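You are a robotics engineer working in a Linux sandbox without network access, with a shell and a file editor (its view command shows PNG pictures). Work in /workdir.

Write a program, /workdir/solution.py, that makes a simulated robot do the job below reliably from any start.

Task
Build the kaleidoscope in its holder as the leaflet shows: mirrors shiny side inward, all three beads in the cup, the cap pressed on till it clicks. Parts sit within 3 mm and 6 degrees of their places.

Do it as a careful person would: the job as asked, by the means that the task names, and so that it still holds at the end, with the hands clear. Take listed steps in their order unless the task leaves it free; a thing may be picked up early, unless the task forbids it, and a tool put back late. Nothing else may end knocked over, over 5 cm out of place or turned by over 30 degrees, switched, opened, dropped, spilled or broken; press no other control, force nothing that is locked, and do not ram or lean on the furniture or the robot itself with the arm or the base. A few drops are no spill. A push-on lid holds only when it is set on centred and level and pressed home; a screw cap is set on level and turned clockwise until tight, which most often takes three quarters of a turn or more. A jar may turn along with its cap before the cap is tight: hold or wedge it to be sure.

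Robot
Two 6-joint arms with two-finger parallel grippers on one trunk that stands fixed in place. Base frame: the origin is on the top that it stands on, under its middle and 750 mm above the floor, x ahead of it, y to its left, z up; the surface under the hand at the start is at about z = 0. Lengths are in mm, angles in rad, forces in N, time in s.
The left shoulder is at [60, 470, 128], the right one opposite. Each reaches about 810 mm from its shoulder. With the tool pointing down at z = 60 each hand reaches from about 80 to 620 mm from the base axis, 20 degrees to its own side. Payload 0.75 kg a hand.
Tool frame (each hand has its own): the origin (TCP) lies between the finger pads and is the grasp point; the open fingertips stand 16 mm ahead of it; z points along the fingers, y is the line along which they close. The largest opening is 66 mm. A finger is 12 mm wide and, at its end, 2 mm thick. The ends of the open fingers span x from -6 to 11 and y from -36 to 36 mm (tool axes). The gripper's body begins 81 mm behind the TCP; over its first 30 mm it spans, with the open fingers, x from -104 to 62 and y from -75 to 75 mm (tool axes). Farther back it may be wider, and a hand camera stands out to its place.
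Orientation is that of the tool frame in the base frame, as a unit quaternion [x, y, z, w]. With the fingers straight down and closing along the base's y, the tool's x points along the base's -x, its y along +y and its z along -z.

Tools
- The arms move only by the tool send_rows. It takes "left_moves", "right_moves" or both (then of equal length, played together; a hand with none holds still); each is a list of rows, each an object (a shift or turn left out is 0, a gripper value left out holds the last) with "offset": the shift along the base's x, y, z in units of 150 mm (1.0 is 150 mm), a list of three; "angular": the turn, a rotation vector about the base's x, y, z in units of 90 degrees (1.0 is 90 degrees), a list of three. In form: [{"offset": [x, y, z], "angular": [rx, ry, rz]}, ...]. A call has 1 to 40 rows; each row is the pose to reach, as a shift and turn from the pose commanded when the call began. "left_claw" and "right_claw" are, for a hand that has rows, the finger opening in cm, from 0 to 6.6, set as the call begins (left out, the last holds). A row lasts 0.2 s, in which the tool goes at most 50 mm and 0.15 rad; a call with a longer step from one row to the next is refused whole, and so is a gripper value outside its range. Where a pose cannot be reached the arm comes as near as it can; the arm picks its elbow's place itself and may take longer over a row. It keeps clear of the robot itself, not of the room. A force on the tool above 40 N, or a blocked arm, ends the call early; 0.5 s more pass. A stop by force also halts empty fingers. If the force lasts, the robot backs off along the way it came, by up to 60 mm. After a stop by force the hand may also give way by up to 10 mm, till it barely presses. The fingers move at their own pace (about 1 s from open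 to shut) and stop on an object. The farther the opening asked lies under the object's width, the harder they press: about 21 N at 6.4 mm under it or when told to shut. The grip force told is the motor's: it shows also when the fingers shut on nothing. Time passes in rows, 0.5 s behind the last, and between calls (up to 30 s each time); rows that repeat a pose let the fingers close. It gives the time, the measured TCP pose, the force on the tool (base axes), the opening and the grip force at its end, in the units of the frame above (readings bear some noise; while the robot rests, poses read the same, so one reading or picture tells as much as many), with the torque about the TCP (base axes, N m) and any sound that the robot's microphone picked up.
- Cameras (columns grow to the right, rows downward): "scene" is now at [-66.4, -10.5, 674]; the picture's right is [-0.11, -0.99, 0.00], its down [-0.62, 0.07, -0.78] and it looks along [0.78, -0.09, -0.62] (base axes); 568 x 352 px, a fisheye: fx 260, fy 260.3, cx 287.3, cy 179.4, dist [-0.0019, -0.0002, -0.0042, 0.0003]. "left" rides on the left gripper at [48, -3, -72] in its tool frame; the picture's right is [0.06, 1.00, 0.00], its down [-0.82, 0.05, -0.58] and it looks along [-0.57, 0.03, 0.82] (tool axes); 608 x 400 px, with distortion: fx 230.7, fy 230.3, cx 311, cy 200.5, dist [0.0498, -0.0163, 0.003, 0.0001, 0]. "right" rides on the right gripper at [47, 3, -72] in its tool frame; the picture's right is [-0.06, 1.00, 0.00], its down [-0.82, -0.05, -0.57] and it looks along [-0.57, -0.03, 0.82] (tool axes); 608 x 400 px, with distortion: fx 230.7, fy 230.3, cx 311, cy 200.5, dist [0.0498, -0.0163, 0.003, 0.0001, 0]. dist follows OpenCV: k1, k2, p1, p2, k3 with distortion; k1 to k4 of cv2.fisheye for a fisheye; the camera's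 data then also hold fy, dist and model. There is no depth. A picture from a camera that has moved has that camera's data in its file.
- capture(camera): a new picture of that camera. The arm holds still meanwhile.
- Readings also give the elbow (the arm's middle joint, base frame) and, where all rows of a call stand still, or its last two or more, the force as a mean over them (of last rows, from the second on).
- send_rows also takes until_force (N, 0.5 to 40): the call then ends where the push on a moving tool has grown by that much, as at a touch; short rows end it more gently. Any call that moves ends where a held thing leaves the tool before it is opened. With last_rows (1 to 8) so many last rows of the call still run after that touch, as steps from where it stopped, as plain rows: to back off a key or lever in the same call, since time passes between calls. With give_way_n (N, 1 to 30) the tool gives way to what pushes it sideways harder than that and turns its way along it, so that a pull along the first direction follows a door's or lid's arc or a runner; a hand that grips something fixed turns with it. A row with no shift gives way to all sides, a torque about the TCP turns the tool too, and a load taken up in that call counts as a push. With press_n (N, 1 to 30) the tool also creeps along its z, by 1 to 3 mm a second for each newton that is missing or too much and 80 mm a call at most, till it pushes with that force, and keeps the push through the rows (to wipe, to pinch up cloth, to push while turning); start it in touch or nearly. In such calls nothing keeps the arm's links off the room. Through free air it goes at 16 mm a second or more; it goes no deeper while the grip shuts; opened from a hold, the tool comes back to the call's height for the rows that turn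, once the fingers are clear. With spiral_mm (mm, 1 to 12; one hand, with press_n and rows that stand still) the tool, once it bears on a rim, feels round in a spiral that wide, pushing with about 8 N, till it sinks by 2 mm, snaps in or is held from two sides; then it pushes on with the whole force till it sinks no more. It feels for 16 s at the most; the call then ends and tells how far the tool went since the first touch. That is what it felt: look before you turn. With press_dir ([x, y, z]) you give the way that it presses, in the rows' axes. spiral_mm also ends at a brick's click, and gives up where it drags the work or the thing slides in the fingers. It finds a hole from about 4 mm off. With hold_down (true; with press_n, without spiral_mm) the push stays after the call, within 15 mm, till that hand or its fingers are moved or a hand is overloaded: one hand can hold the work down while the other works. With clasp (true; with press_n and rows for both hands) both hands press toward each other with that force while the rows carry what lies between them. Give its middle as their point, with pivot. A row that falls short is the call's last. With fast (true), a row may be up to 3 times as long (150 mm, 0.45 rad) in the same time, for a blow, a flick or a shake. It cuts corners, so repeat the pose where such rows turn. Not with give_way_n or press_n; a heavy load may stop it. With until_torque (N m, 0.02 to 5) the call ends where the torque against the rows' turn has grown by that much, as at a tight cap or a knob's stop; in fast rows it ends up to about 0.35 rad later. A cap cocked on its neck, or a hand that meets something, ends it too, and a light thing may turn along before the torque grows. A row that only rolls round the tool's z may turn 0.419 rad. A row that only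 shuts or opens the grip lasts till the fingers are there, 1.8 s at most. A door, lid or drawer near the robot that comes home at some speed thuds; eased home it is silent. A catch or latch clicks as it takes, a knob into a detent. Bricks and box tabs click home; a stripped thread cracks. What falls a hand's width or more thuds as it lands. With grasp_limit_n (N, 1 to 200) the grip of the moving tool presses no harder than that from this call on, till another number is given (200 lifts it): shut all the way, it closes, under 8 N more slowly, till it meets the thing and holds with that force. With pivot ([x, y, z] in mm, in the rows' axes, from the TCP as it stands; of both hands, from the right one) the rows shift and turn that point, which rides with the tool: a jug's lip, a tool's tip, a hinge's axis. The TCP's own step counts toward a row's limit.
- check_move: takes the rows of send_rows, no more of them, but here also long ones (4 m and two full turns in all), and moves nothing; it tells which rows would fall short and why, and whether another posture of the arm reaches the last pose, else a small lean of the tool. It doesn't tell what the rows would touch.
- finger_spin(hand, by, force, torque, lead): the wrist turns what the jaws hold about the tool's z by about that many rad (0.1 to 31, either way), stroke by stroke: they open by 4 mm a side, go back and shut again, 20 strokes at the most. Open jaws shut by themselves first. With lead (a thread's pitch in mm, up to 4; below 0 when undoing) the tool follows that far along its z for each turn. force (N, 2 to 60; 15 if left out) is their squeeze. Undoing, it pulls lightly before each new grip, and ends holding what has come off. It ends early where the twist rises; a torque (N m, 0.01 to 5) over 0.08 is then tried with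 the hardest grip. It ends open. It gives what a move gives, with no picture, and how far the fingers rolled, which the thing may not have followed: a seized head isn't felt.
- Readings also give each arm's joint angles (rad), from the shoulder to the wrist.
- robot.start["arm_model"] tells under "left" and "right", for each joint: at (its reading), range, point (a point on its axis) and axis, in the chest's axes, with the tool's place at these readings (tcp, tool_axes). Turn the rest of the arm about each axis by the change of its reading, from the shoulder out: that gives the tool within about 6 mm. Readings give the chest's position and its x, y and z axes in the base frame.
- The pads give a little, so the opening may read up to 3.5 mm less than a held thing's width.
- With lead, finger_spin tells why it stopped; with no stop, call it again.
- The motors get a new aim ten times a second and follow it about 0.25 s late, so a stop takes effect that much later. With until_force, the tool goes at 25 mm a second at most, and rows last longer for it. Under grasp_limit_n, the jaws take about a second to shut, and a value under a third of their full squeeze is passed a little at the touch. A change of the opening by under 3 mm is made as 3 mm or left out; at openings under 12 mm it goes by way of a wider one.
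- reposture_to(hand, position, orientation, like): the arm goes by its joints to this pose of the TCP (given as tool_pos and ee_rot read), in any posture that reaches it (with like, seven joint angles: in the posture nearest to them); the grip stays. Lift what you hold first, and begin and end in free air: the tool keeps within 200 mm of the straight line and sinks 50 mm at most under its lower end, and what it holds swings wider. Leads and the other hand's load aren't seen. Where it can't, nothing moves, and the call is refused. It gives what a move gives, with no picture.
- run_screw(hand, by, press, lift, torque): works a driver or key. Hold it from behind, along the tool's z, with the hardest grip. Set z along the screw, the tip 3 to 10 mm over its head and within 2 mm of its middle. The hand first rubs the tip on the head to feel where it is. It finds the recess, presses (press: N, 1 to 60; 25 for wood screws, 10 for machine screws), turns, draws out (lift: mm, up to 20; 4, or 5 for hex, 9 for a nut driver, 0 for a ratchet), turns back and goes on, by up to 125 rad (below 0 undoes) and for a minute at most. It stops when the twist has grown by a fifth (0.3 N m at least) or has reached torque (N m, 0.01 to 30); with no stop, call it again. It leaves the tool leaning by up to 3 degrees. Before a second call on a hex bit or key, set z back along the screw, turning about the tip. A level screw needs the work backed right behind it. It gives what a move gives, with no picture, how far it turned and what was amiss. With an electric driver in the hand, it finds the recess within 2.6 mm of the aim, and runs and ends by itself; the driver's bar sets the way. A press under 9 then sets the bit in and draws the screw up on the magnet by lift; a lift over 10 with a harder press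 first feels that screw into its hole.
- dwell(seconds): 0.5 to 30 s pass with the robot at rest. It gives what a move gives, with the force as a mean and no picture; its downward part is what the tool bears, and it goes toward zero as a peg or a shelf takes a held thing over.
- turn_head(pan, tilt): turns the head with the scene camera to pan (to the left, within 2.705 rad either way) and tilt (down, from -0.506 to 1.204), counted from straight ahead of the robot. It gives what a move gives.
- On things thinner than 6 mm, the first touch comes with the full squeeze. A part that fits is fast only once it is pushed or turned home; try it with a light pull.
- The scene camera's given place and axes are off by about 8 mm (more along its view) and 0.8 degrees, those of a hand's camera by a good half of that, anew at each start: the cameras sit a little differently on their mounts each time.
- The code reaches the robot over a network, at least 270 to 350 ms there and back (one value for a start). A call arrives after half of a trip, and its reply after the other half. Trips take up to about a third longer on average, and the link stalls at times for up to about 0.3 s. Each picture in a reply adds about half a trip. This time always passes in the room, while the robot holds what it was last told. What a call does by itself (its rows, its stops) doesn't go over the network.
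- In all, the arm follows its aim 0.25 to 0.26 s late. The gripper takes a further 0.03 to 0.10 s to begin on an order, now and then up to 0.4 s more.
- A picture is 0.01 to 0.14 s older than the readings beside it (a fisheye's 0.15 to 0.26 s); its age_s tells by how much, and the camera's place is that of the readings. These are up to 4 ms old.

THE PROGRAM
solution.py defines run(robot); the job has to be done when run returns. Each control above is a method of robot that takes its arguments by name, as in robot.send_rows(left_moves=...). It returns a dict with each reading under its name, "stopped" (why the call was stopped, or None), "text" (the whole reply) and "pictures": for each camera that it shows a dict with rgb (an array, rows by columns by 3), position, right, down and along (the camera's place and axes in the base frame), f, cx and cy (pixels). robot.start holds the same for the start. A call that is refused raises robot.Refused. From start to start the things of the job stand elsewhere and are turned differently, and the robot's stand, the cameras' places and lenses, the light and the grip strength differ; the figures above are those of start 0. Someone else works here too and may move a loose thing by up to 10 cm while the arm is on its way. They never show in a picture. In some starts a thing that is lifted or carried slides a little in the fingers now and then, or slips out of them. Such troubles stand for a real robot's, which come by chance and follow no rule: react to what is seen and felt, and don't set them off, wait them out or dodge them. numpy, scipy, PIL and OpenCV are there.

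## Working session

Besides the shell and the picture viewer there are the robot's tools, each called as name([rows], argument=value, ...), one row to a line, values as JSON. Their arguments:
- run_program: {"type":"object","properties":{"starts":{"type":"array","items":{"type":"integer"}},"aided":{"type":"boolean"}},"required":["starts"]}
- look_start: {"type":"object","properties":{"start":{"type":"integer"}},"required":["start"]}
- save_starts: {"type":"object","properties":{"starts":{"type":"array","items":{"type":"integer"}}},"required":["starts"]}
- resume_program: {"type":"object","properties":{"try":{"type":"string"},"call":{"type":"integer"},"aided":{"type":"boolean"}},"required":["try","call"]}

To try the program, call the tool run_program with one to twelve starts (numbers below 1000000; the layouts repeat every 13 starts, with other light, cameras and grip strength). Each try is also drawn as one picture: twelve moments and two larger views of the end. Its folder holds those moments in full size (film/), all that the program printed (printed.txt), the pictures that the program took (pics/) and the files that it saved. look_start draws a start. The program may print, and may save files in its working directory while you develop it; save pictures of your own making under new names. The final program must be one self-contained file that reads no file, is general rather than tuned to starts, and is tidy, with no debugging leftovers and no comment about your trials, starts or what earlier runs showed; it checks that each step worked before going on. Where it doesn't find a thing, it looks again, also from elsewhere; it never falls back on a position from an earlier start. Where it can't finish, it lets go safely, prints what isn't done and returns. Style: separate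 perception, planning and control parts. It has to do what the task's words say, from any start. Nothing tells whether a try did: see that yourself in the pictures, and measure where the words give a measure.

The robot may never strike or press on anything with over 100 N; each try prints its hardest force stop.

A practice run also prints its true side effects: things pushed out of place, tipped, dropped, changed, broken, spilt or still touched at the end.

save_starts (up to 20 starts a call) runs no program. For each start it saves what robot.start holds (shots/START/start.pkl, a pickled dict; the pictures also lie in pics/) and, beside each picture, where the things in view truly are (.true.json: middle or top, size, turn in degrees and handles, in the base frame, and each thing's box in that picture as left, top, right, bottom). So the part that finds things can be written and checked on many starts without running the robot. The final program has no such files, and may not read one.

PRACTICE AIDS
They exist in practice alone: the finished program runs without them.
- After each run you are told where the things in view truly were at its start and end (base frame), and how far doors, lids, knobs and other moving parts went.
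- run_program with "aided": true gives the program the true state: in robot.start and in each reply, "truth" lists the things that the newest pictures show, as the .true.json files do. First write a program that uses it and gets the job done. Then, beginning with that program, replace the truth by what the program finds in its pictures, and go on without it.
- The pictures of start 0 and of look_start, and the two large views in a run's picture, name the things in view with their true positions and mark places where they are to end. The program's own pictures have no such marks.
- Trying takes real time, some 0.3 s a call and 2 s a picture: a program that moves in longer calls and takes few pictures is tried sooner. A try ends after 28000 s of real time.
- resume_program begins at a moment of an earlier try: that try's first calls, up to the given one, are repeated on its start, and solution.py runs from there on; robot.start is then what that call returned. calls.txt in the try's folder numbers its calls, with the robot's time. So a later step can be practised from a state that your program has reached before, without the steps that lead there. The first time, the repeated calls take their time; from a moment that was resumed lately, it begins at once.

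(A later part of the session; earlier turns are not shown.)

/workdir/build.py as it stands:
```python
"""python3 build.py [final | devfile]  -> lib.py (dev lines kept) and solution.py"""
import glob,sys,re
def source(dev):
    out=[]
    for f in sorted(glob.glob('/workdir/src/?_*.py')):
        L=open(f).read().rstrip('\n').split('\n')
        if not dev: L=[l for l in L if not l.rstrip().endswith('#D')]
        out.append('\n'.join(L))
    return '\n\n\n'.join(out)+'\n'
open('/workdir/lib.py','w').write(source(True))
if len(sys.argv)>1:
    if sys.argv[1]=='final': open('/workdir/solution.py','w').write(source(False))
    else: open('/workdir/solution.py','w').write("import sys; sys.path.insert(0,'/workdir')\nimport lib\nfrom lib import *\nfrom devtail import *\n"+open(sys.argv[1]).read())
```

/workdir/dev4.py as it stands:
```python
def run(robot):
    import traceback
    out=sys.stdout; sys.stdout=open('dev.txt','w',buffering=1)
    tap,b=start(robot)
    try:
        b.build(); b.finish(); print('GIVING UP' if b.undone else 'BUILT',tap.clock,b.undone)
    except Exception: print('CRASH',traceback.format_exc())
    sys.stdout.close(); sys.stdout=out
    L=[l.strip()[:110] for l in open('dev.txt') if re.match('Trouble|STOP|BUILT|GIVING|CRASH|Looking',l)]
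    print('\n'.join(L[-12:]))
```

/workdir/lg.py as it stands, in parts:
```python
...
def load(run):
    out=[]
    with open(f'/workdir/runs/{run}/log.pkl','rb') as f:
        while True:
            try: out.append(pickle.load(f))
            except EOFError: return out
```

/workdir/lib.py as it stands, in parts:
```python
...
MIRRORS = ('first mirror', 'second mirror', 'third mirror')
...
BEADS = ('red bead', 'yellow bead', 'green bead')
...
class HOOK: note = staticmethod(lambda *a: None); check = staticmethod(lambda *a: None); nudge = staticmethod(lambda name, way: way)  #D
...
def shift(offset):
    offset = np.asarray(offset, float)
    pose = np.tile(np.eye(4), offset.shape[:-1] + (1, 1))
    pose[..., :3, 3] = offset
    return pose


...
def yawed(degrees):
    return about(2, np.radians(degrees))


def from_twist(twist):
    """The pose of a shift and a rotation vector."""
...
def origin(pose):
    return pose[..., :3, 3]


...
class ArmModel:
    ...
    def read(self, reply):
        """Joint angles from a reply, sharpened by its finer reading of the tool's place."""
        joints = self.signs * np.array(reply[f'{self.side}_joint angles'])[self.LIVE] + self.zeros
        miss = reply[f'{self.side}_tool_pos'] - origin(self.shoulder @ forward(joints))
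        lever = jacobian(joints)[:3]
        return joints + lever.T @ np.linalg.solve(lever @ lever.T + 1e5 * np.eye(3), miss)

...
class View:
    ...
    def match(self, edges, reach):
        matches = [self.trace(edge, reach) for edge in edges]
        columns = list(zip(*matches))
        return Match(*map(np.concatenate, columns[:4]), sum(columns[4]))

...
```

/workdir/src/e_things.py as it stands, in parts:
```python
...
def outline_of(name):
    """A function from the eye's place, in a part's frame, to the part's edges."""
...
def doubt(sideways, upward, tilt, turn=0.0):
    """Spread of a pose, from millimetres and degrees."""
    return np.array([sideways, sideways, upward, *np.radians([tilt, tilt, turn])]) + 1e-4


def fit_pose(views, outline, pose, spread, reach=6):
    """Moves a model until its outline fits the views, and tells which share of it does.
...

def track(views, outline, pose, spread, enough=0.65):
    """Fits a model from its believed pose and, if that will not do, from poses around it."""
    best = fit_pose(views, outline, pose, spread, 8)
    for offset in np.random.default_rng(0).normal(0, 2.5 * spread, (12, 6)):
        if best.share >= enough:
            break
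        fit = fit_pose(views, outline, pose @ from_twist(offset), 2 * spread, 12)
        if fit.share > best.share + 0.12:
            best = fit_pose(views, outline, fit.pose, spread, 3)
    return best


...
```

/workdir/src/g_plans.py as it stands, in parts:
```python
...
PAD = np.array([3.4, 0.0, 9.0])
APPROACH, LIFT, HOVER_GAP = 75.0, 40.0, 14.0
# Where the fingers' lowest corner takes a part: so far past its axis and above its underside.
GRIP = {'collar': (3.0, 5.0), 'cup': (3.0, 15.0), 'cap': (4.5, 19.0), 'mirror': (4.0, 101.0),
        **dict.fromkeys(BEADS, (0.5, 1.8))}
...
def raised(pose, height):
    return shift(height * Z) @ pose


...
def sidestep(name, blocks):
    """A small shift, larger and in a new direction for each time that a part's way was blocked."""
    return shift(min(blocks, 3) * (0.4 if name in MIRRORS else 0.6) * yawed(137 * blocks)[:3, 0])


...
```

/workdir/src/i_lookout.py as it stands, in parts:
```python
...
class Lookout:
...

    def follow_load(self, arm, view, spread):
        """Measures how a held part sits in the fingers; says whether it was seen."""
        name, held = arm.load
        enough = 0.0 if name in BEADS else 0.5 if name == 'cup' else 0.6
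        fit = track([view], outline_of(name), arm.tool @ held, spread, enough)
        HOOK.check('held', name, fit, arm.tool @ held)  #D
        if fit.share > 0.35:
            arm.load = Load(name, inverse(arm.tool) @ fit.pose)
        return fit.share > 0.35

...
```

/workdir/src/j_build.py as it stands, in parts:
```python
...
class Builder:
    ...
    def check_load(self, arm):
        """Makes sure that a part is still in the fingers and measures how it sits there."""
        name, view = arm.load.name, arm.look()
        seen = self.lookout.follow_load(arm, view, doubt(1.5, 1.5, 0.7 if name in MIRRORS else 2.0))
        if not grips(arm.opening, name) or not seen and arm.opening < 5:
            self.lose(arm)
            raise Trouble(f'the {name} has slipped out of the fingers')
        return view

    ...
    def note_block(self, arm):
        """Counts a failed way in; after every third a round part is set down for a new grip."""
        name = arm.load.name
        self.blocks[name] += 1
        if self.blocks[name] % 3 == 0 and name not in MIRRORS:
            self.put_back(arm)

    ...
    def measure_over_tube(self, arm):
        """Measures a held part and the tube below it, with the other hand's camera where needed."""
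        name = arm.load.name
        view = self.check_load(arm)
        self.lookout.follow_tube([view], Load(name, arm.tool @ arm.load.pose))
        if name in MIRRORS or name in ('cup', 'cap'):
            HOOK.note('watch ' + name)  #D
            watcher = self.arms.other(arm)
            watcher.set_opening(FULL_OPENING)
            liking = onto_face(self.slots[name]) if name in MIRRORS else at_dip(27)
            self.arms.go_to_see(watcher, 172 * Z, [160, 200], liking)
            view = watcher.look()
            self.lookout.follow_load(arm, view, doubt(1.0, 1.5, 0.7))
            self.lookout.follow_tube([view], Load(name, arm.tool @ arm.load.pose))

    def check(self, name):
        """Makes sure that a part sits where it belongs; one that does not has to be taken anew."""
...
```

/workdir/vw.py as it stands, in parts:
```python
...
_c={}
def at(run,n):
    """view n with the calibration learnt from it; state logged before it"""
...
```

run_program(starts=[85,86,87,88], aided=true)

```text
start 85: the program ran to its end; ended at 1660 s after 671 calls; force stops 0; side effects: none; picture: runs/025_start85/film.png
truly, at the start (base frame, mm): mirror strip middle [459.0, -245.0, 67.0], turned 90.0 degrees; mirror strip middle [459.0, -305.0, 67.0], turned 90.0 degrees; mirror strip middle [459.0, -365.0, 67.0], turned 90.0 degrees; grip collar middle [518.0, -333.0, 20.0], turned 88.0 degrees; bead cup middle [427.0, 54.0, 27.0], turned 21.0 degrees; glass bead middle [648.0, -137.0, 17.0], turned -89.0 degrees; glass bead middle [608.0, 240.0, 17.0], turned -106.0 degrees; glass bead middle [503.0, 109.0, 17.0], turned 48.0 degrees; end cap middle [472.0, 233.0, 30.0], turned 10.0 degrees; kaleidoscope leaflet middle [171.0, -96.0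, 133.0], turned 88.0 degrees; kaleidoscope tube middle [470.0, -75.0, 75.0], turned 90.0 degrees; kaleidoscope board middle [530.0, -75.0, 22.0], turned 90.0 degrees
truly, at the end (base frame, mm): mirror strip middle [290.0, 62.0, 1.0], turned 173.0 degrees; grip collar middle [518.0, -333.0, 20.0], turned 88.0 degrees; bead cup middle [427.0, 54.0, 27.0], turned 21.0 degrees; glass bead middle [608.0, 240.0, 17.0], turned -106.0 degrees; glass bead middle [503.0, 109.0, 17.0], turned 48.0 degrees; end cap middle [472.0, 233.0, 30.0], turned 10.0 degrees; kaleidoscope tube middle [478.0, -68.0, 79.0], turned 91.0 degrees; kaleidoscope leaflet middle [171.0, -96.0, 133.0], turned 88.0 degrees; kaleidoscope board middle [530.0, -75.0, 22.0], turned 90.0 degrees
FAULT ('second mirror', 'low') [ -13. -233.  141.]
STOP clock: 317.5
Trouble: the right arm stopped: stopped in row 2 (right hand): the held thing left the tool; the commanded pos
Trouble: the second mirror is not in its place.
Trouble: the second mirror is nowhere to be seen.
Trouble: the second mirror is nowhere to be seen.
Trouble: the second mirror is nowhere to be seen.
Trouble: the second mirror is nowhere to be seen.
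Trouble: the second mirror is nowhere to be seen.
GIVING UP 1659.7 ['second mirror', 'collar', 'cup', 'red bead', 'yellow bead', 'green bead', 'cap', 'click']

start 86: the program ran to its end; ended at 1092 s after 627 calls; force stops 0; side effects: none; picture: runs/025_start86/film.png
truly, at the start (base frame, mm): mirror strip middle [459.0, -145.0, 67.0], turned 90.0 degrees; mirror strip middle [459.0, -205.0, 67.0], turned 90.0 degrees; mirror strip middle [459.0, -265.0, 67.0], turned 90.0 degrees; grip collar middle [594.0, 19.0, 20.0], turned -130.0 degrees; bead cup middle [399.0, -27.0, 27.0], turned -100.0 degrees; glass bead middle [583.0, 321.0, 17.0], turned 52.0 degrees; glass bead middle [582.0, 253.0, 17.0], turned -170.0 degrees; glass bead middle [543.0, 138.0, 17.0], turned -149.0 degrees; end cap middle [465.0, 219.0, 30.0], turned -64.0 degrees; kaleidoscope leaflet middle [213.0, 25.0, 133.0], turned 87.0 degrees; kaleidoscope tube middle [470.0, 25.0, 75.0], turned 90.0 degrees; kaleidoscope board middle [530.0, 25.0, 22.0], turned 90.0 degrees
truly, at the end (base frame, mm): grip collar middle [470.0, 25.0, 85.0], turned -151.0 degrees; end cap middle [470.0, 25.0, 153.0], turned -97.0 degrees; kaleidoscope tube middle [470.0, 25.0, 75.0], turned 89.0 degrees
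FAULT ('collar', 'low') [123.  -4.  43.]
Trouble: the collar did not go on freely.
Trouble: the collar did not go on freely.
STOP clock: 481.2
Trouble: the left arm stopped: stopped in row 4 (left hand): the held thing left the tool; the commanded pose 
FAULT ('cup', 'low') [-70. -50.  57.]
Trouble: the cup did not go on freely.
Trouble: the cup did not go on freely.
Trouble: the cup did not go on freely.
Trouble: the cup did not go on freely.
Trouble: the cup did not go on freely.
FAULT ('yellow bead', 'low') [114. 229.  43.]
FAULT ('cap', 'low') [  0. 194.  63.]
BUILT 1091.7 []

start 87: the program ran to its end; ended at 1089 s after 610 calls; force stops 0; side effects: none; picture: runs/025_start87/film.png
truly, at the start (base frame, mm): mirror strip middle [459.0, -145.0, 67.0], turned 90.0 degrees; mirror strip middle [459.0, -205.0, 67.0], turned 90.0 degrees; mirror strip middle [459.0, -265.0, 67.0], turned 90.0 degrees; grip collar middle [638.0, -167.0, 20.0], turned -60.0 degrees; bead cup middle [457.0, 382.0, 27.0], turned 97.0 degrees; glass bead middle [594.0, 75.0, 17.0], turned -153.0 degrees; glass bead middle [518.0, 298.0, 17.0], turned 165.0 degrees; glass bead middle [580.0, 359.0, 17.0], turned 82.0 degrees; end cap middle [361.0, 86.0, 30.0], turned 3.0 degrees; kaleidoscope leaflet middle [182.0, -65.0, 133.0], turned 87.0 degrees; kaleidoscope tube middle [470.0, 25.0, 75.0], turned 90.0 degrees; kaleidoscope board middle [530.0, 25.0, 22.0], turned 90.0 degrees
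truly, at the end (base frame, mm): grip collar middle [470.0, 25.0, 86.0], turned -63.0 degrees; end cap middle [470.0, 25.0, 152.0], turned 39.0 degrees; kaleidoscope leaflet middle [182.0, -65.0, 133.0], turned 87.0 degrees; kaleidoscope tube middle [470.0, 25.0, 75.0], turned 87.0 degrees
Trouble: the collar did not go on freely.
Trouble: the collar did not go on freely.
Trouble: the collar did not go on freely.
Trouble: the cap did not go on freely.
Trouble: the cap did not go on freely.
Trouble: the cap did not go on freely.
Trouble: the cap is no longer where it was.
BUILT 1089.1 []

start 88: the program ran to its end; ended at 487 s after 214 calls; force stops 0; side effects: none; picture: runs/025_start88/film.png
truly, at the start (base frame, mm): mirror strip middle [459.0, -145.0, 67.0], turned 90.0 degrees; mirror strip middle [459.0, -205.0, 67.0], turned 90.0 degrees; mirror strip middle [459.0, -265.0, 67.0], turned 90.0 degrees; grip collar middle [610.0, -1.0, 20.0], turned 25.0 degrees; bead cup middle [340.0, 266.0, 22.0], turned 92.0 degrees; glass bead middle [535.0, -72.0, 17.0], turned 16.0 degrees; glass bead middle [615.0, 69.0, 17.0], turned 72.0 degrees; glass bead middle [516.0, 241.0, 17.0], turned 148.0 degrees; end cap middle [392.0, 103.0, 30.0], turned 103.0 degrees; kaleidoscope leaflet middle [184.0, -32.0, 133.0], turned 91.0 degrees; kaleidoscope tube middle [470.0, 25.0, 75.0], turned 90.0 degrees; kaleidoscope board middle [530.0, 25.0, 22.0], turned 90.0 degrees
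truly, at the end (base frame, mm): mirror strip middle [523.0, -34.0, 10.0], turned 119.0 degrees; mirror strip middle [459.0, -265.0, 67.0], turned 90.0 degrees; grip collar middle [610.0, -1.0, 20.0], turned 25.0 degrees; bead cup middle [340.0, 266.0, 22.0], turned 92.0 degrees; glass bead middle [615.0, 69.0, 17.0], turned 72.0 degrees; glass bead middle [516.0, 241.0, 17.0], turned 148.0 degrees; end cap middle [392.0, 103.0, 30.0], turned 103.0 degrees; kaleidoscope tube middle [470.0, 25.0, 75.0], turned 90.0 degrees
FAULT ('first mirror', 'carry') [ -2. -90. 235.]
FAULT heard ['heard: thud']
Trouble: the first mirror has slipped out of the fingers.
Trouble: the first mirror is not in its place.
Trouble: the first mirror is nowhere to be seen.
GIVING UP 486.5 ['first mirror', 'third mirror', 'collar', 'cup', 'red bead', 'yellow bead', 'green bead', 'ca
```

```bash
cd /workdir && sed -n '15,100p' runs/025_start85/dev.txt | grep -v "^left_\|^right_\|^chest\|^head" | cut -c1-220 | head -75
```

```text
[36 93s] mount third mirror
[36 93s] take third mirror right score 7.0 az 88 lean 35
   confirm third mirror #40 share 0.84 at [ -11.3 -291.1   67.4] tilt 0.7 ERR [-0.3 -1.1  0.4] t1
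    settle 0 [ 0.4 -0.4  0.8 -0.  -0.1  0. ]
   confirm third mirror #43 share 0.78 at [ -11.3 -291.1   67.4] tilt 0.7 ERR [-0.3 -1.1  0.4] t1
    settle 0 [-0.3  0.1 -0.2 -0.  -0.   0. ]
    width 1.1
   held third mirror #51 share 0.66 at [ -11.7 -290.9  107.9] tilt 0.4 moved [ 0.5 -0.1  0.3  0.1  0.1  0. ] ERR [ 0.3 -0.9  0.9] t1
[51 124s] hover third mirror score 3.4
    settle 0 [ 1.4 -0.5  0.9  0.2 -0.1 -0.4]
   held third mirror #53 share 0.95 at [ -7.6  10.  212. ] tilt 0.4 moved [-0.4 -0.2 -0.   0.   0.1  0. ] ERR [ 0.4 -1.   1. ] t0
[53 130s] watch third mirror
   held third mirror #57 share 0.92 at [ -8.3  10.  212.1] tilt 0.2 moved [-0.4 -0.6  0.1  0.2 -0.3 -0. ] ERR [-0.3 -2.   0.1] t0
   tube tube #57 share 0.87 at [-0.5 -1.4 74.9] tilt 0.4 moved [-0.2 -0.2  0.1  0.2 -0.2 -0. ] ERR [-0.5 -1.4 -0.1] t0
    settle 1 [-0.5 -0.6  1.3 -0.4 -0.1  0.1]
[58 140s] down third mirror
    down 0.8 [-0.3 -0.2 -0.8  0.   0.2  0.2] [2.4 2.1 5.5]
[79 171s] inspect
   tube tube #82 share 0.79 at [ 0.  0. 75.] tilt 0.4 moved [-0.   0.8  0.1 -0.4  0.4  0. ] ERR [ 0.  0. -0.] t0
   seat third mirror #82 share 1.00 at [-5.9 10.2 73.4] tilt 0.4 moved [-0.1  0.   0.3 -0.  -0.  -0.8] ERR [-0.9  0.2  0.4] t0
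[82 182s] mount first mirror
[82 182s] take first mirror right score 6.7 az 0 lean 36
   confirm first mirror #87 share 1.00 at [ -10.7 -171.    67.2] tilt 0.9 ERR [ 0.3 -1.   0.2] t1
    settle 0 [-0.1 -0.4  0.2 -0.1  0.1 -0. ]
   confirm first mirror #90 share 1.00 at [ -10.7 -171.    67.4] tilt 0.9 ERR [ 0.3 -1.   0.4] t1
    settle 0 [-0.4 -0.1  0.5  0.2  0.  -0.2]
    width 28.9
   held first mirror #98 share 1.00 at [ -10.  -170.6  108.4] tilt 1.3 moved [-0.1 -0.3  0.8 -0.1 -0.2 -0. ] ERR [ 0.  -0.6  0.4] t2
[98 209s] hover first mirror score 3.4
    settle 0 [ 0.6 -1.5  0.6 -0.1 -0.  -0.1]
   held first mirror #100 share 0.98 at [ -5.7  -8.3 211.4] tilt 0.4 moved [ 0.3  0.2 -1.1 -0.  -0.1  0. ] ERR [ 0.3 -0.3 -0.6] t0
[100 214s] watch first mirror
   held first mirror #105 share 0.86 at [ -5.   -8.  213.1] tilt 0.3 moved [ 0.6 -0.4  1.7 -0.1 -0.1  0. ] ERR [ 0.  -1.   0.1] t0
   tube tube #105 share 0.87 at [ 0.4 -0.3 75. ] tilt 0.3 moved [ 0.4 -0.2 -0.   0.1 -0.  -0. ] ERR [ 0.4 -0.3 -0. ] t0
    settle 1 [-0.2 -0.7  0.6 -0.1  0.   0. ]
[106 227s] down first mirror
    down -0.3 [-0.8 -0.5  0.3 -0.   0.2 -0. ] [1.7 0.8 3.7]
[126 257s] inspect
   tube tube #130 share 1.00 at [-0.4 -0.1 75. ] tilt 0.2 moved [-0.1  0.1  0.  -0.1 -0.5 -0. ] ERR [-0.4 -0.1 -0. ] t0
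   seat first mirror #130 share 1.00 at [ -6.2 -10.1  72.8] tilt 0.2 moved [ 0.1 -0.  -0.1  0.   0.   0.5] ERR [-0.2 -0.1 -0.2] t0
[130 271s] mount second mirror
[130 271s] take second mirror right score 7.0 az -89 lean 37
   confirm second mirror #134 share 0.89 at [ -11.3 -231.1   67.2] tilt 1.0 ERR [-0.3 -1.1  0.2] t1
    settle 0 [-0.2 -0.3 -0.7 -0.1  0.2 -0.2]
   confirm second mirror #137 share 0.89 at [ -11.4 -231.    67.2] tilt 1.0 ERR [-0.4 -1.   0.2] t1
    settle 0 [-0.3  0.2  0.1 -0.   0.2 -0.1]
    width 1.1
FAULT ('second mirror', 'low') [ -13. -233.  141.]
   held second mirror #147 share 0.65 at [ -11.4 -230.7  106.7] tilt 1.2 moved [ 0.1  0.  -0.  -0.  -0.4 -0. ] ERR [-0.4 -0.7 16.7] t1
[147 296s] hover second mirror score 3.4
    settle 0 [-1.1 -0.7 -2.9 -0.2  0.3  0.3]
   held second mirror #150 share 0.74 at [ 13.3   1.6 218.4] tilt 3.9 moved [-1.7 -1.2  2.4  0.1  3.4  0. ] ERR [-0.7 -2.4 20.4] t5
[150 306s] watch second mirror
   held second mirror #154 share 0.69 at [ 13.9   3.2 219.4] tilt 4.8 moved [-0.6 -1.5  1.1 -1.9  0.5  0. ] ERR [-0.1 -0.8 21.4] t5
   tube tube #154 share 0.78 at [-0.2  0.1 75. ] tilt 0.1 moved [ 0.1  0.  -0.  -0.1  0.  -0. ] ERR [-0.2  0.1 -0. ] t0
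STOP clock: 317.5
right joints allow a turn about the tool's z of: [3.84, -2.094]
stopped in row 2 (right hand): the held thing left the tool; the commanded pose is now the measured one
Trouble: the right arm stopped: stopped in row 2 (right hand): the held thing left the tool; the commanded pose is now the measured one.
[159 321s] mount second mirror
[159 321s] inspect
   tube tube #162 share 0.58 at [ 7.7  7.3 75.1] tilt 6.3 moved [ 3.   0.6  0.6 -5.   3.8 -0. ] ERR [-0.3  0.3 -3.9] t11
   seat second mirror #162 share 0.00 at [19.3  7.  72.4] tilt 6.3 moved [ 0.  0.  0.  0.  0. -0.] ERR [ 17.3 -11.   -3.6] t11
[162 332s] inspect
   tube tube #166 share 0.73 at [11.9  8.1 75. ] tilt 8.6 moved [ 0.9 -0.3  0.3 -0.9  2.5 -0. ] ERR [ 3.9  1.1 -4. ] t11
   seat second mirror #166 share 0.00 at [23.3  7.8 71.8] tilt 8.6 moved [ 0.  0.  0. -0.  0.  0.] ERR [ 21.3 -10.2  -4.2] t11
Trouble: the second mirror is not in its place.
```

```bash
cd /workdir && awk '/mount collar/{f=1} /mount red/{f=0} f' runs/025_start86/dev.txt | grep -v "^left_\|^right_\|^chest\|^head\|settle\|tube tube" | cut -c1-200 | head -120
```

```text
[177 343s] mount collar
[177 343s] take collar left score 5.3 az -72 lean 48
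   confirm collar #182 share 0.98 at [124.5  -6.8  19.9] tilt 0.4 ERR [ 0.5 -0.8 -0.1] t0
   confirm collar #187 share 1.00 at [124.4  -6.6  19.8] tilt 0.5 ERR [ 0.4 -0.6 -0.2] t0
    width 57.6
FAULT ('collar', 'low') [123.  -4.  43.]
   held collar #201 share 0.20 at [124.5  -5.1  57. ] tilt 1.2 moved [-0.   1.  -1.5  0.7  0.4  0. ] ERR [ 0.5 -0.1 12. ] t0
[201 384s] hover collar score 3.4
   held collar #203 share 0.30 at [ -2.3  -3.2 173.2] tilt 2.6 moved [ 0.1 -3.9  6.8 -2.5 -2.1  0.1] ERR [-3.3 -4.2 21.2] t0
[205 392s] down collar
    down 11.9 [ -0.2   2.1 -11.9   1.3   0.1  -0.1] [-3.1  3.4 13.4]
Trouble: the collar did not go on freely.
[226 424s] mount collar
[226 424s] hover collar score 3.4
   held collar #228 share 0.22 at [  0.9  -0.8 164.9] tilt 1.5 moved [ 0.5  1.4 -2.7  0.3 -0.9 -0. ] ERR [-0.1 -0.8 11.9] t1
[229 428s] down collar
    down 12.1 [ -0.4   2.6 -12.2   1.6   0.3  -0.1] [ 8.2 -3.8 14.3]
Trouble: the collar did not go on freely.
[249 458s] mount collar
[249 458s] hover collar score 3.4
   held collar #251 share 0.36 at [ -0.2  -6.  176.5] tilt 5.0 moved [ 1.5 -2.4  9.  -3.6  4.1 -0. ] ERR [-2.2 -4.  22.5] t1
[257 469s] down collar
    down inf [  2.6   2.9 -64.9   0.5  -0.1   0.1] [-8.9  6.6  7.3]
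STOP clock: 481.2
left joints allow a turn about the tool's z of: [1.571, -4.363]
stopped in row 4 (left hand): the held thing left the tool; the commanded pose is now the measured one
Trouble: the left arm stopped: stopped in row 4 (left hand): the held thing left the tool; the commanded pose is now the measured one.
[268 485s] mount collar
[268 485s] inspect
   seat collar #270 share 0.60 at [-0.5 -1.5 85.5] tilt 1.6 moved [-0.5 -1.6 -0.5  1.   1.   0. ] ERR [-0.5 -0.5 -0.5] t1
[270 488s] mount cup
[270 488s] take cup right score 6.6 az 72 lean 32
   confirm cup #275 share 0.84 at [-71.3 -52.3  27.1] tilt 0.1 ERR [-0.3 -0.3  0.1] t0
   confirm cup #280 share 0.86 at [-71.3 -52.5  27.2] tilt 0.1 ERR [-0.3 -0.5  0.2] t0
    width 47.9
FAULT ('cup', 'low') [-70. -50.  57.]
   held cup #293 share 0.32 at [-78.1 -56.7  58.8] tilt 9.1 moved [-6.5 -4.1 -8.  -8.5 -2.7 -0.1] ERR [-7.1 -5.7  5.8] t0
[293 529s] hover cup score 3.3
   held cup #295 share 0.18 at [ -3.4   0.2 167.8] tilt 2.2 moved [-3.6 -0.2 -5.7  0.8 -1.9 -0.1] ERR [-5.4 -0.8  8.8] t0
[295 533s] watch cup
   held cup #299 share 0.24 at [ -5.9   2.8 161.7] tilt 2.6 moved [ -7.    1.4 -11.9  -2.   -1.6  -0. ] ERR [-7.9  0.8  1.7] t1
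[300 543s] down cup
    down inf [  0.1  -1.1 -19.2  -0.5   0.3   0. ] [ -9.2 -10.9   1.8]
Trouble: the cup did not go on freely.
[306 551s] mount cup
[306 551s] hover cup score 3.3
   held cup #309 share 0.27 at [ -7.3   2.7 164.9] tilt 5.2 moved [-7.8 -1.9 -7.5 -4.6  3.3 -0.2] ERR [-9.3 -1.3  6.9] t2
[309 557s] watch cup
   held cup #313 share 0.10 at [  0.4   2.  170.5] tilt 0.8 moved [-0.2  0.2 -1.9 -0.3 -0.1  0. ] ERR [-1.6 -1.  10.5] t2
[314 567s] down cup
    down inf [ -1.   -0.7 -19.5  -0.5   0.5   0.1] [-12.5 -15.6  -0.9]
Trouble: the cup did not go on freely.
[320 575s] mount cup
[320 575s] hover cup score 3.3
   held cup #325 share 0.29 at [ -7.8   1.8 164.6] tilt 6.4 moved [-7.  -2.3 -7.9 -6.6  0.8 -0.2] ERR [-9.8 -1.2  6.6] t2
[325 584s] watch cup
   held cup #329 share 0.09 at [ -0.8   2.8 170.4] tilt 1.1 moved [-0.7  1.  -2.2  0.7  0.2 -0. ] ERR [-3.8 -0.2 12.4] t2
[333 598s] down cup
    down inf [ -0.4  -0.8 -19.1  -0.5   0.4   0. ] [13.3 15.   9. ]
Trouble: the cup did not go on freely.
[356 637s] mount cup
[356 637s] take cup right score 6.5 az 72 lean 32
   confirm cup #360 share 0.87 at [-69.9 -48.9  27. ] tilt 0.0 ERR [-0.9 -0.9  0. ] t0
   confirm cup #365 share 0.85 at [-70.1 -48.8  27.3] tilt 0.0 ERR [-1.1 -0.8  0.3] t0
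    width 47.3
   held cup #377 share 0.86 at [-68.8 -48.6  66.5] tilt 0.1 moved [ 0.3  0.6  0.2  0.2 -0.2  0. ] ERR [-0.8  0.4  0.5] t0
[377 666s] hover cup score 3.3
   held cup #379 share 0.70 at [  1.7   2.9 172.4] tilt 0.7 moved [-0.1  0.2 -0.2  0.  -0.1  0. ] ERR [-0.3 -0.1  0.4] t1
[379 670s] watch cup
   held cup #383 share 0.48 at [  2.4   2.2 172.2] tilt 0.9 moved [ 0.9 -0.4 -0.3 -0.5 -0.1  0. ] ERR [ 0.4 -1.8  0.2] t1
[384 679s] down cup
    down 6.1 [-0.2 -1.2 -6.1 -0.4  0.2  0. ] [-12.4 -14.3  -1.7]
Trouble: the cup did not go on freely.
[397 697s] mount cup
[397 697s] hover cup score 3.4
   held cup #401 share 0.74 at [ -0.6   2.2 170.2] tilt 0.6 moved [-0.7  0.3  0.2  0.5  0.1  0. ] ERR [-0.6  0.2  0.2] t0
[401 704s] watch cup
   held cup #405 share 0.47 at [ -0.7   1.  170.8] tilt 0.4 moved [ 0.4 -1.1  0.6 -0.5 -0.   0. ] ERR [ 0.3 -1.  -0.2] t0
[406 714s] down cup
    down 6.2 [-1.  -2.1 -6.2 -0.8  0.6 -0. ] [ 5.5  7.4 10.7]
Trouble: the cup did not go on freely.
[415 727s] mount cup
[415 727s] hover cup score 3.4
   held cup #419 share 0.70 at [  0.7   2.7 173.3] tilt 1.2 moved [-0.6  1.2 -0.6  0.6 -0.   0. ] ERR [-0.3  0.7  1.3] t1
[419 734s] watch cup
   held cup #423 share 0.47 at [  2.1   2.5 171.3] tilt 0.6 moved [ 1.4  0.3 -2.  -0.6  0.2  0. ] ERR [1.1 0.5 1.3] t0
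[426 746s] down cup
    down -0.9 [ 0.9 -0.9  0.9  0.1 -0.3 -0.1] [15.9 20.   3. ]
[434 759s] inspect
   seat cup #437 share 0.65 at [ -0.9   0.7 151.8] tilt 0.6 moved [-0.   0.2 -0.2  0.1  0.4 -0. ] ERR [ 0.1 -0.3 -0.2] t0
```

```bash
cd /workdir && cat held.py | head -30; python3 - <<'EOF'
def sub(p,*pairs):
    p='src/'+p; s=open(p).read()
    for a,b in pairs:
        assert s.count(a)==1,(p,a,s.count(a))
        s=s.replace(a,b)
    open(p,'w').write(s)
sub('e_things.py',
 ("def track(views, outline, pose, spread, enough=0.65):","def track(views, outline, pose, spread, enough=0.65, guesses=()):"),
 ("    for offset in np.random.default_rng(0).normal(0, 2.5 * spread, (12, 6)):\n",
  "    around = pose @ from_twist(np.random.default_rng(0).normal(0, 2.5 * spread, (12, 6)))\n    for start in [*guesses, *around]:\n"),
 ("fit_pose(views, outline, pose @ from_twist(offset), 2 * spread, 12)","fit_pose(views, outline, start, 2 * spread, 12)"))
sub('g_plans.py',
 ('''    """A small shift, larger and in a new direction for each time that a part's way was blocked."""
    return shift(min(blocks, 3) * (0.4 if name in MIRRORS else 0.6) * yawed(137 * blocks)[:3, 0])''',
  '''    """A small shift, in a new direction for each time that a part's way was blocked."""
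    distance = blocks % TRIES_PER_GRIP * (0.5 if name in MIRRORS else 0.7)
    return shift(distance * yawed(137 * blocks)[:3, 0])'''),
 ("APPROACH, LIFT, HOVER_GAP = 75.0, 40.0, 14.0\n","APPROACH, LIFT, HOVER_GAP = 75.0, 40.0, 14.0\nTRIES_PER_GRIP = 3\n"))
sub('j_build.py',
 ("self.blocks[name] % 3 == 0","self.blocks[name] % TRIES_PER_GRIP == 0"),
 ("Counts a failed way in; after every third a round part is set down for a new grip.","Counts a failed way in; after a few of them a round part is set down for a new grip."))
EOF
python3 build.py; cat > t20.py <<'EOF'
"""old against new tracker on logged looks at held parts"""
from vw import *
import glob,sys,re
runs=sorted(sum([glob.glob('runs/'+p) for p in sys.argv[2:]],[]))[int(sys.argv[1])::2]
n=0
for d in runs:
    run=d.split('/')[1]; prev=None
    for line in open(d+'/dev.txt'):
        m=re.match(r'   held (.*) #(\d+) share',line)
        if not m or 'bead' in m[1]: continue
        name=m[1]; v,loads,sc,truth=at(run,int(m[2]))
        side,(nm,pose)=[(s,l) for s,l in loads.items() if l[0]==name][0]
        own=[l for l in _c[run] if l[1]==int(m[2])][0][2]['camera']==side if (_c:=sys.modules['vw']._c) else 0
        spread=doubt(1.5,1.5,0.7 if name in MIRRORS else 2.0) if own else doubt(1.0,1.5,0.7)
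        en=0.5 if name=='cup' else 0.6
        a=track([v],outline_of(name),pose,spread,en)
        b=track([v],outline_of(name),pose,spread,0.8 if name in MIRRORS else en,[raised(pose,-k) for k in (5,10,15,20)])
        T=[t['centre'] for t in truth if name.split()[-1] in t['name'].split()]
        n+=1
        if not T: continue
        t=min(T,key=lambda t:np.linalg.norm(t-origin(pose)))
        ea,eb=origin(a.pose)-t,origin(b.pose)-t
        if np.linalg.norm(ea-eb)>1 or np.linalg.norm(eb)>4.5: print(run[:3],run[-3:],name,m[2],'own' if own else 'oth','old %.2f'%a.share,ea,'new %.2f'%b.share,eb,flush=True)
    sys.modules['vw']._c.clear()
print(n)
EOF
(python3 t20.py 0 '025*' '023_start8[245]' '024*' > /tmp/a.txt 2>&1 & python3 t20.py 1 '025*' '023_start8[245]' '024*' > /tmp/b.txt 2>&1; wait); cat /tmp/a.txt /tmp/b.txt
```

```text
import sys,glob,re,numpy as np
for f in sorted(sum([glob.glob(f'runs/{p}*/dev.txt') for p in sys.argv[1:]],[])):
    for l in open(f):
        m=re.match(r'\s+(held|confirm|seat|tube|note) (.*?) #(\d+) share ([\d.]+)(?: at \[(.*?)\] tilt ([\d.]+))?(?: moved \[(.*?)\])?(?: ERR \[(.*?)\] t(-?\d+))?',l)
        if not m: continue
        v=lambda s:np.array(s.split(),float) if s else np.zeros(6)
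        mv,er=v(m[7]),v(m[8]); sh=float(m[4])
        bead='bead' in m[2]
        if np.linalg.norm(mv[:3])>3.5 or np.linalg.norm(mv[3:])>2.5 or np.linalg.norm(er[:2])>(3.5 if bead else 2.3) or sh<0.5:
            print(f.split('/')[1][-7:],re.sub(' +',' ',l.strip())[:150])
023 t82 collar 207 own old 0.07 [-0.4  1.  39.5] new 0.07 [-0.4  1.  39.5]
023 t85 third mirror 51 own old 0.62 [-0.5 -1.3  0.6] new 0.86 [1.6 8.4 1. ]
023 t85 second mirror 153 own old 0.53 [-1.3 -0.9 39.5] new 0.53 [-1.3 -0.9 39.5]
023 t85 cup 290 own old 0.40 [-1.9 -4.2 28.4] new 0.36 [-0.5  0.1  2.9]
023 t85 cup 294 oth old 0.08 [-3.9 -2.4 24.4] new 0.21 [-1.9  0.   4.8]
023 t85 cup 315 own old 0.34 [-4.1 -3.8 29. ] new 0.34 [-4.1 -3.8 29. ]
023 t85 cup 319 oth old 0.10 [-5.4 -2.5 25.5] new 0.28 [-2.4 -1.4  3.1]
023 t85 cup 340 own old 0.34 [-4.5 -3.4 28.5] new 0.34 [-4.5 -3.4 28.5]
023 t85 cup 344 oth old 0.09 [-4.7 -2.5 25.4] new 0.29 [-4.  -2.7  4.1]
024 t99 third mirror 148 own old 0.77 [ 0.1 -0.2  1.2] new 0.93 [-0.  -3.9  0.2]
025 t86 collar 201 own old 0.20 [ 0.5 -0.1 12. ] new 0.96 [ 0.4 -0.2 -0.3]
025 t86 collar 203 own old 0.30 [-3.3 -4.2 21.2] new 0.91 [ 0.  -0.5  0.5]
025 t86 collar 228 own old 0.22 [-0.1 -0.8 11.9] new 0.93 [ 0.1 -1.   0.8]
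025 t86 collar 251 own old 0.36 [-2.2 -4.  22.5] new 0.93 [ 0.  -0.8  0.1]
025 t86 cup 293 own old 0.32 [-7.1 -5.7  5.8] new 0.54 [-0.4  0.   1.8]
025 t86 cup 295 own old 0.18 [-5.4 -0.8  8.8] new 0.56 [-0.5  0.2  1. ]
025 t86 cup 299 oth old 0.24 [-7.9  0.8  1.7] new 0.48 [ 0.4 -1.1  0.1]
025 t86 cup 309 own old 0.27 [-9.3 -1.3  6.9] new 0.59 [-0.2 -0.3  0.5]
025 t86 cup 313 oth old 0.10 [-1.6 -1.  10.5] new 0.43 [ 0.8 -1.4 -0.2]
025 t86 cup 325 own old 0.29 [-9.8 -1.2  6.6] new 0.58 [-1.   0.6  0.6]
025 t86 cup 329 oth old 0.09 [-3.8 -0.2 12.4] new 0.40 [ 0.3 -1.6  1.4]
025 t88 first mirror 108 own old 0.00 [  0.8 -21.3 141.1] new 0.00 [  0.8 -21.3 141.1]
176
023 t84 cap 399 own old 0.04 [15.2  1.  42.1] new 0.04 [15.2  1.  42.1]
024 104 third mirror 162 own old 0.68 [ 0.1 -0.5  1.3] new 0.77 [-0.1 -0.6 -6.6]
024 t96 second mirror 103 own old 0.85 [-2.7 -1.9  6.5] new 0.85 [-2.7 -1.9  6.5]
024 t96 second mirror 107 oth old 0.74 [-0.5 -2.4  7.5] new 0.89 [-0.1 -1.2 -0.3]
025 t85 second mirror 147 own old 0.65 [-0.4 -0.7 16.7] new 0.81 [0.1 1.6 2.7]
025 t85 second mirror 150 own old 0.74 [-0.7 -2.4 20.4] new 0.72 [-0.2 -2.5 13.4]
025 t85 second mirror 154 oth old 0.69 [-0.1 -0.8 21.4] new 0.86 [-1.6  0.5  2.5]
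157
```

```bash
cd /workdir && sed -i "s/0.8 if name in MIRRORS else en,/0.8 if name != 'cup' and not own else en,/" t20.py && (timeout 560 python3 t20.py 0 '025_start85' '020*' '022*' '024*' > /tmp/a.txt 2>&1 & timeout 560 python3 t20.py 1 '025_start85' '020*' '022*' '024*' > /tmp/b.txt 2>&1; wait); cat /tmp/a.txt /tmp/b.txt
```

```text
020 t50 first mirror 100 own old 0.73 [ 0.1  5.3 -2.7] new 0.73 [ 0.1  5.3 -2.7]
020 t50 first mirror 102 own old 0.98 [ 4.6  2.4 -0.8] new 0.98 [ 4.6  2.4 -0.8]
020 t54 cup 249 oth old 0.34 [-0.   2.   1.6] new 0.34 [0.2 1.  1.1]
022 t73 first mirror 101 own old 0.98 [-0.5 -1.4  4.4] new 0.98 [-0.5 -1.4  4.4]
022 t73 first mirror 105 oth old 0.73 [ 0.3 -1.3  5.4] new 0.89 [ 0.6 -0.4 -0.3]
022 t77 first mirror 103 own old 0.85 [ 0.3  6.  -2.5] new 0.85 [ 0.3  6.  -2.5]
022 t77 first mirror 105 own old 0.87 [ 5.9  3.1 -1. ] new 0.87 [ 5.9  3.1 -1. ]
022 t77 first mirror 109 oth old 0.78 [0.6 0.9 0.3] new 0.76 [ 0.8 -0.  -0.3]
024 t96 second mirror 103 own old 0.85 [-2.7 -1.9  6.5] new 0.85 [-2.7 -1.9  6.5]
024 t96 second mirror 107 oth old 0.74 [-0.5 -2.4  7.5] new 0.89 [-0.1 -1.2 -0.3]
025 t85 second mirror 147 own old 0.65 [-0.4 -0.7 16.7] new 0.65 [-0.4 -0.7 16.7]
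025 t85 second mirror 150 own old 0.74 [-0.7 -2.4 20.4] new 0.72 [-0.2 -2.5 13.4]
025 t85 second mirror 154 oth old 0.69 [-0.1 -0.8 21.4] new 0.86 [-1.6  0.5  2.5]
325
020 t49 third mirror 156 own old 0.97 [-1.  -2.4  3.8] new 0.97 [-1.  -2.4  3.8]
020 t49 third mirror 160 oth old 0.76 [0.2 0.5 5.5] new 0.76 [0.2 0.5 5.5]
020 t53 third mirror 148 own old 0.77 [-1.  -1.5  4.8] new 0.77 [-1.  -1.5  4.8]
022 t72 second mirror 152 own old 0.68 [ 0.1 -5.1 -0.5] new 0.68 [ 0.1 -5.1 -0.5]
022 t72 second mirror 174 own old 0.69 [ 0.1 -4.8  3.7] new 0.69 [ 0.1 -4.8  3.7]
022 t72 second mirror 178 oth old 0.77 [0.  0.6 4.1] new 0.86 [-0.1  0.6  1.2]
022 t74 third mirror 150 own old 0.93 [-0.1 -1.9  4.3] new 0.93 [-0.1 -1.9  4.3]
310
```

```bash
cd /workdir && python3 - <<'EOF'
def sub(p,*pairs):
    p='src/'+p; s=open(p).read()
    for a,b in pairs:
        assert s.count(a)==1,(p,a,s.count(a))
        s=s.replace(a,b)
    open(p,'w').write(s)
sub('i_lookout.py',
 ('''    def follow_load(self, arm, view, spread):
        """Measures how a held part sits in the fingers; says whether it was seen."""
        name, held = arm.load
        enough = 0.0 if name in BEADS else 0.5 if name == 'cup' else 0.6
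        fit = track([view], outline_of(name), arm.tool @ held, spread, enough)
        HOOK.check('held', name, fit, arm.tool @ held)  #D
''','''    def follow_load(self, arm, view, from_aside=False):
        """Measures how a held part sits in the fingers, where it may slide; says if it was seen."""
        name, believed = arm.load.name, arm.tool @ arm.load.pose
        if from_aside:
            spread, enough = doubt(1.0, 1.5, 0.7), 0.8
        else:
            spread, enough = doubt(1.5, 1.5, 0.7 if name in MIRRORS else 2.0), 0.6
        enough = 0.0 if name in BEADS else 0.5 if name == 'cup' else enough
        slid = [raised(believed, -depth) for depth in (5, 10, 15, 20)]
        fit = track([view], outline_of(name), believed, spread, enough, slid)
        HOOK.check('held', name, fit, believed)  #D
'''))
sub('j_build.py',
 ("follow_load(arm, view, doubt(1.5, 1.5, 0.7 if name in MIRRORS else 2.0))","follow_load(arm, view)"),
 ("follow_load(arm, view, doubt(1.0, 1.5, 0.7))","follow_load(arm, view, from_aside=True)"))
sub('e_things.py',("if that will not do, from poses around it.","if that will not do, from other guesses."))
EOF
python3 lint.py; python3 build.py dev7.py
```

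```text
unused ['_', '__init__', '__iter__', '_eye', 'run']
undefined ['Counter', 'Rotation', 'cdist', 'cv2', 'itertools', 'namedtuple', 'np', 're', 'refusal', 'tool_sets', 'trouble']
local unused seated_mirror_outline {'_eye'}
2106 lines; long: []
```

run_program(starts=[85,86], aided=true)

```text
start 85: the program ran to its end; ended at 1845 s after 800 calls; force stops 0; side effects: none; picture: runs/026_start85/film.png
truly, at the start (base frame, mm): mirror strip middle [459.0, -245.0, 67.0], turned 90.0 degrees; mirror strip middle [459.0, -305.0, 67.0], turned 90.0 degrees; mirror strip middle [459.0, -365.0, 67.0], turned 90.0 degrees; grip collar middle [518.0, -333.0, 20.0], turned 88.0 degrees; bead cup middle [427.0, 54.0, 27.0], turned 21.0 degrees; glass bead middle [648.0, -137.0, 17.0], turned -89.0 degrees; glass bead middle [608.0, 240.0, 17.0], turned -106.0 degrees; glass bead middle [503.0, 109.0, 17.0], turned 48.0 degrees; end cap middle [472.0, 233.0, 30.0], turned 10.0 degrees; kaleidoscope leaflet middle [171.0, -96.0, 133.0], turned 88.0 degrees; kaleidoscope tube middle [470.0, -75.0, 75.0], turned 90.0 degrees; kaleidoscope board middle [530.0, -75.0, 22.0], turned 90.0 degrees
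truly, at the end (base frame, mm): mirror strip middle [473.0, -76.0, 78.0], turned -90.0 degrees; mirror strip middle [455.0, -66.0, 76.0], turned 30.0 degrees; grip collar middle [459.0, -77.0, 89.0], turned 74.0 degrees; bead cup middle [330.0, 494.0, 18.0], turned -67.0 degrees; glass bead middle [608.0, 240.0, 17.0], turned -106.0 degrees; glass bead middle [503.0, 109.0, 17.0], turned 48.0 degrees; end cap middle [472.0, 233.0, 30.0], turned 10.0 degrees; kaleidoscope tube middle [461.0, -76.0, 79.0], turned 90.0 degrees; kaleidoscope leaflet middle [171.0, -96.0, 133.0], turned 88.0 degrees; kaleidoscope board middle [530.0, -75.0, 22.0], turned 90.0 degrees
FAULT ('second mirror', 'low') [ -13. -233.  142.]
Trouble: the second mirror has slipped out of the fingers.
FAULT ('cup', 'hover') [ -2.   0. 186.]
Trouble: the cup did not go on freely.
Trouble: the cup is not in its place.
Trouble: the cup is nowhere to be seen.
Trouble: the cup is nowhere to be seen.
Trouble: the cup is nowhere to be seen.
Trouble: the cup is nowhere to be seen.
Trouble: the cup is nowhere to be seen.
GIVING UP 1844.6 ['cup', 'red bead', 'yellow bead', 'green bead', 'cap', 'click']

start 86: the program ran to its end; ended at 951 s after 525 calls; force stops 0; side effects: none; picture: runs/026_start86/film.png
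truly, at the start (base frame, mm): mirror strip middle [459.0, -145.0, 67.0], turned 90.0 degrees; mirror strip middle [459.0, -205.0, 67.0], turned 90.0 degrees; mirror strip middle [459.0, -265.0, 67.0], turned 90.0 degrees; grip collar middle [594.0, 19.0, 20.0], turned -130.0 degrees; bead cup middle [399.0, -27.0, 27.0], turned -100.0 degrees; glass bead middle [583.0, 321.0, 17.0], turned 52.0 degrees; glass bead middle [582.0, 253.0, 17.0], turned -170.0 degrees; glass bead middle [543.0, 138.0, 17.0], turned -149.0 degrees; end cap middle [465.0, 219.0, 30.0], turned -64.0 degrees; kaleidoscope leaflet middle [213.0, 25.0, 133.0], turned 87.0 degrees; kaleidoscope tube middle [470.0, 25.0, 75.0], turned 90.0 degrees; kaleidoscope board middle [530.0, 25.0, 22.0], turned 90.0 degrees
truly, at the end (base frame, mm): grip collar middle [471.0, 25.0, 86.0], turned 163.0 degrees; end cap middle [470.0, 25.0, 152.0], turned -122.0 degrees; kaleidoscope tube middle [470.0, 25.0, 75.0], turned 90.0 degrees
FAULT ('collar', 'low') [125.  -3.  44.]
Trouble: the collar has slipped out of the fingers.
Trouble: the cup is no longer where it was.
FAULT ('cup', 'low') [ -66. -139.   59.]
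FAULT ('yellow bead', 'low') [113. 227.  42.]
Trouble: the yellow bead has slipped out of the fingers.
FAULT ('cap', 'low') [  1. 194.  63.]
Trouble: the cap has slipped out of the fingers.
BUILT 950.6 []
```

```bash
cd /workdir && awk '/mount cup/{f=1} /search cup/{f=0} f' runs/026_start85/dev.txt | grep -v "^left_\|^right_\|^chest\|^head" | cut -c1-200 | head -48
```

```text
[242 452s] mount cup
[242 452s] take cup left score 6.2 az -80 lean 44
   confirm cup #247 share 0.70 at [-43.  128.5  26.5] tilt 0.4 ERR [-0.  -0.5 -0.5] t0
    settle 0 [ 0.2 -0.7 -0.3 -0.1  0.2  0.1]
   confirm cup #251 share 0.58 at [-43.2 128.6  26.6] tilt 0.4 ERR [-0.2 -0.4 -0.4] t0
    settle 0 [ 0.4  0.  -0.3  0.   0.   0.1]
    width 47.5
   held cup #263 share 0.43 at [-41.9 127.3  66. ] tilt 1.0 moved [ 0.9 -1.3 -0.5 -0.7 -0.1  0. ] ERR [ 0.1 -0.7  0. ] t0
[263 486s] hover cup score 3.4
    settle 0 [ 0.1  0.2 -0.3  0.1  0.2 -0.1]
   held cup #265 share 0.54 at [ -1.4  -1.1 173.6] tilt 1.1 moved [-0.2  0.1  0.6  0.2 -0.6  0. ] ERR [ 0.6 -1.1  0.6] t1
[265 491s] watch cup
   held cup #269 share 0.61 at [ -2.3  -0.3 173.9] tilt 1.4 moved [-0.6  1.1  0.4  0.8  0.1  0. ] ERR [-0.3  0.7 -0.1] t1
   tube tube #269 share 0.70 at [-0.7 -0.8 75.1] tilt 0.3 moved [-0.1 -0.  -0.   0.1  0.   0. ] ERR [0.3 0.2 0.1] t0
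    settle 2 [ 0.2 -0.5  1.  -0.3 -0.1 -0. ]
[271 501s] down cup
FAULT ('cup', 'hover') [ -2.   0. 186.]
    down inf [ -5.9  -1.4 -22.8   0.7   0.9  -0.5] [ 7.3 -7.3  8.9]
Trouble: the cup did not go on freely.
[285 522s] mount cup
[285 522s] inspect
   tube tube #288 share 0.04 at [-1.   0.1 75.1] tilt 0.6 moved [ 0.   0.1 -0.  -0.6 -0.2 -0. ] ERR [ 8.   1.1 -3.9] t9
   seat cup #288 share 0.04 at [ -0.5  -1.  151. ] tilt 2.3 moved [ 0.5  0.2 -1.   2.   0.2  0. ] ERR [ 21.5  -4.  -54. ] t57
[288 530s] inspect
   tube tube #291 share 0.08 at [-0. -1. 75.] tilt 0.4 moved [ 0.1 -0.2 -0.1  0.1  0.4  0. ] ERR [ 9. -0. -4.] t9
   seat cup #291 share 0.08 at [  0.1  -0.8 150.8] tilt 1.2 moved [ 1.   0.3 -1.3 -0.8  1.3  0. ] ERR [ 105.1 -442.8 -119.2] t32
Trouble: the cup is not in its place.
[291 539s] mount cup
[393 811s] mount cup
[497 1069s] mount cup
[599 1323s] mount cup
[701 1587s] mount cup
```

```bash
cd /workdir && python3 build.py dev4.py && rm -rf runs/025_start8[578] runs/026_start86 runs/01[6-9]_* && python3 -c "
import numpy as np
r=np.random.default_rng(5)
for k in range(4): print([int(13*r.integers(100,70000)+i) for i in r.permutation(13)[:12]])"
```

```text
[2219, 45605, 136529, 909258, 174844, 594102, 683069, 214400, 257770, 396526, 240511, 886540]
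[822325, 247973, 329812, 800637, 171136, 59651, 341073, 618474, 112385, 791955, 311216, 207858]
[185997, 481075, 296569, 269345, 733911, 140531, 288872, 109242, 136729, 256648, 636029, 527937]
[215921, 699241, 14515, 286454, 849317, 793018, 79289, 767364, 769088, 413198, 335593, 892173]
```

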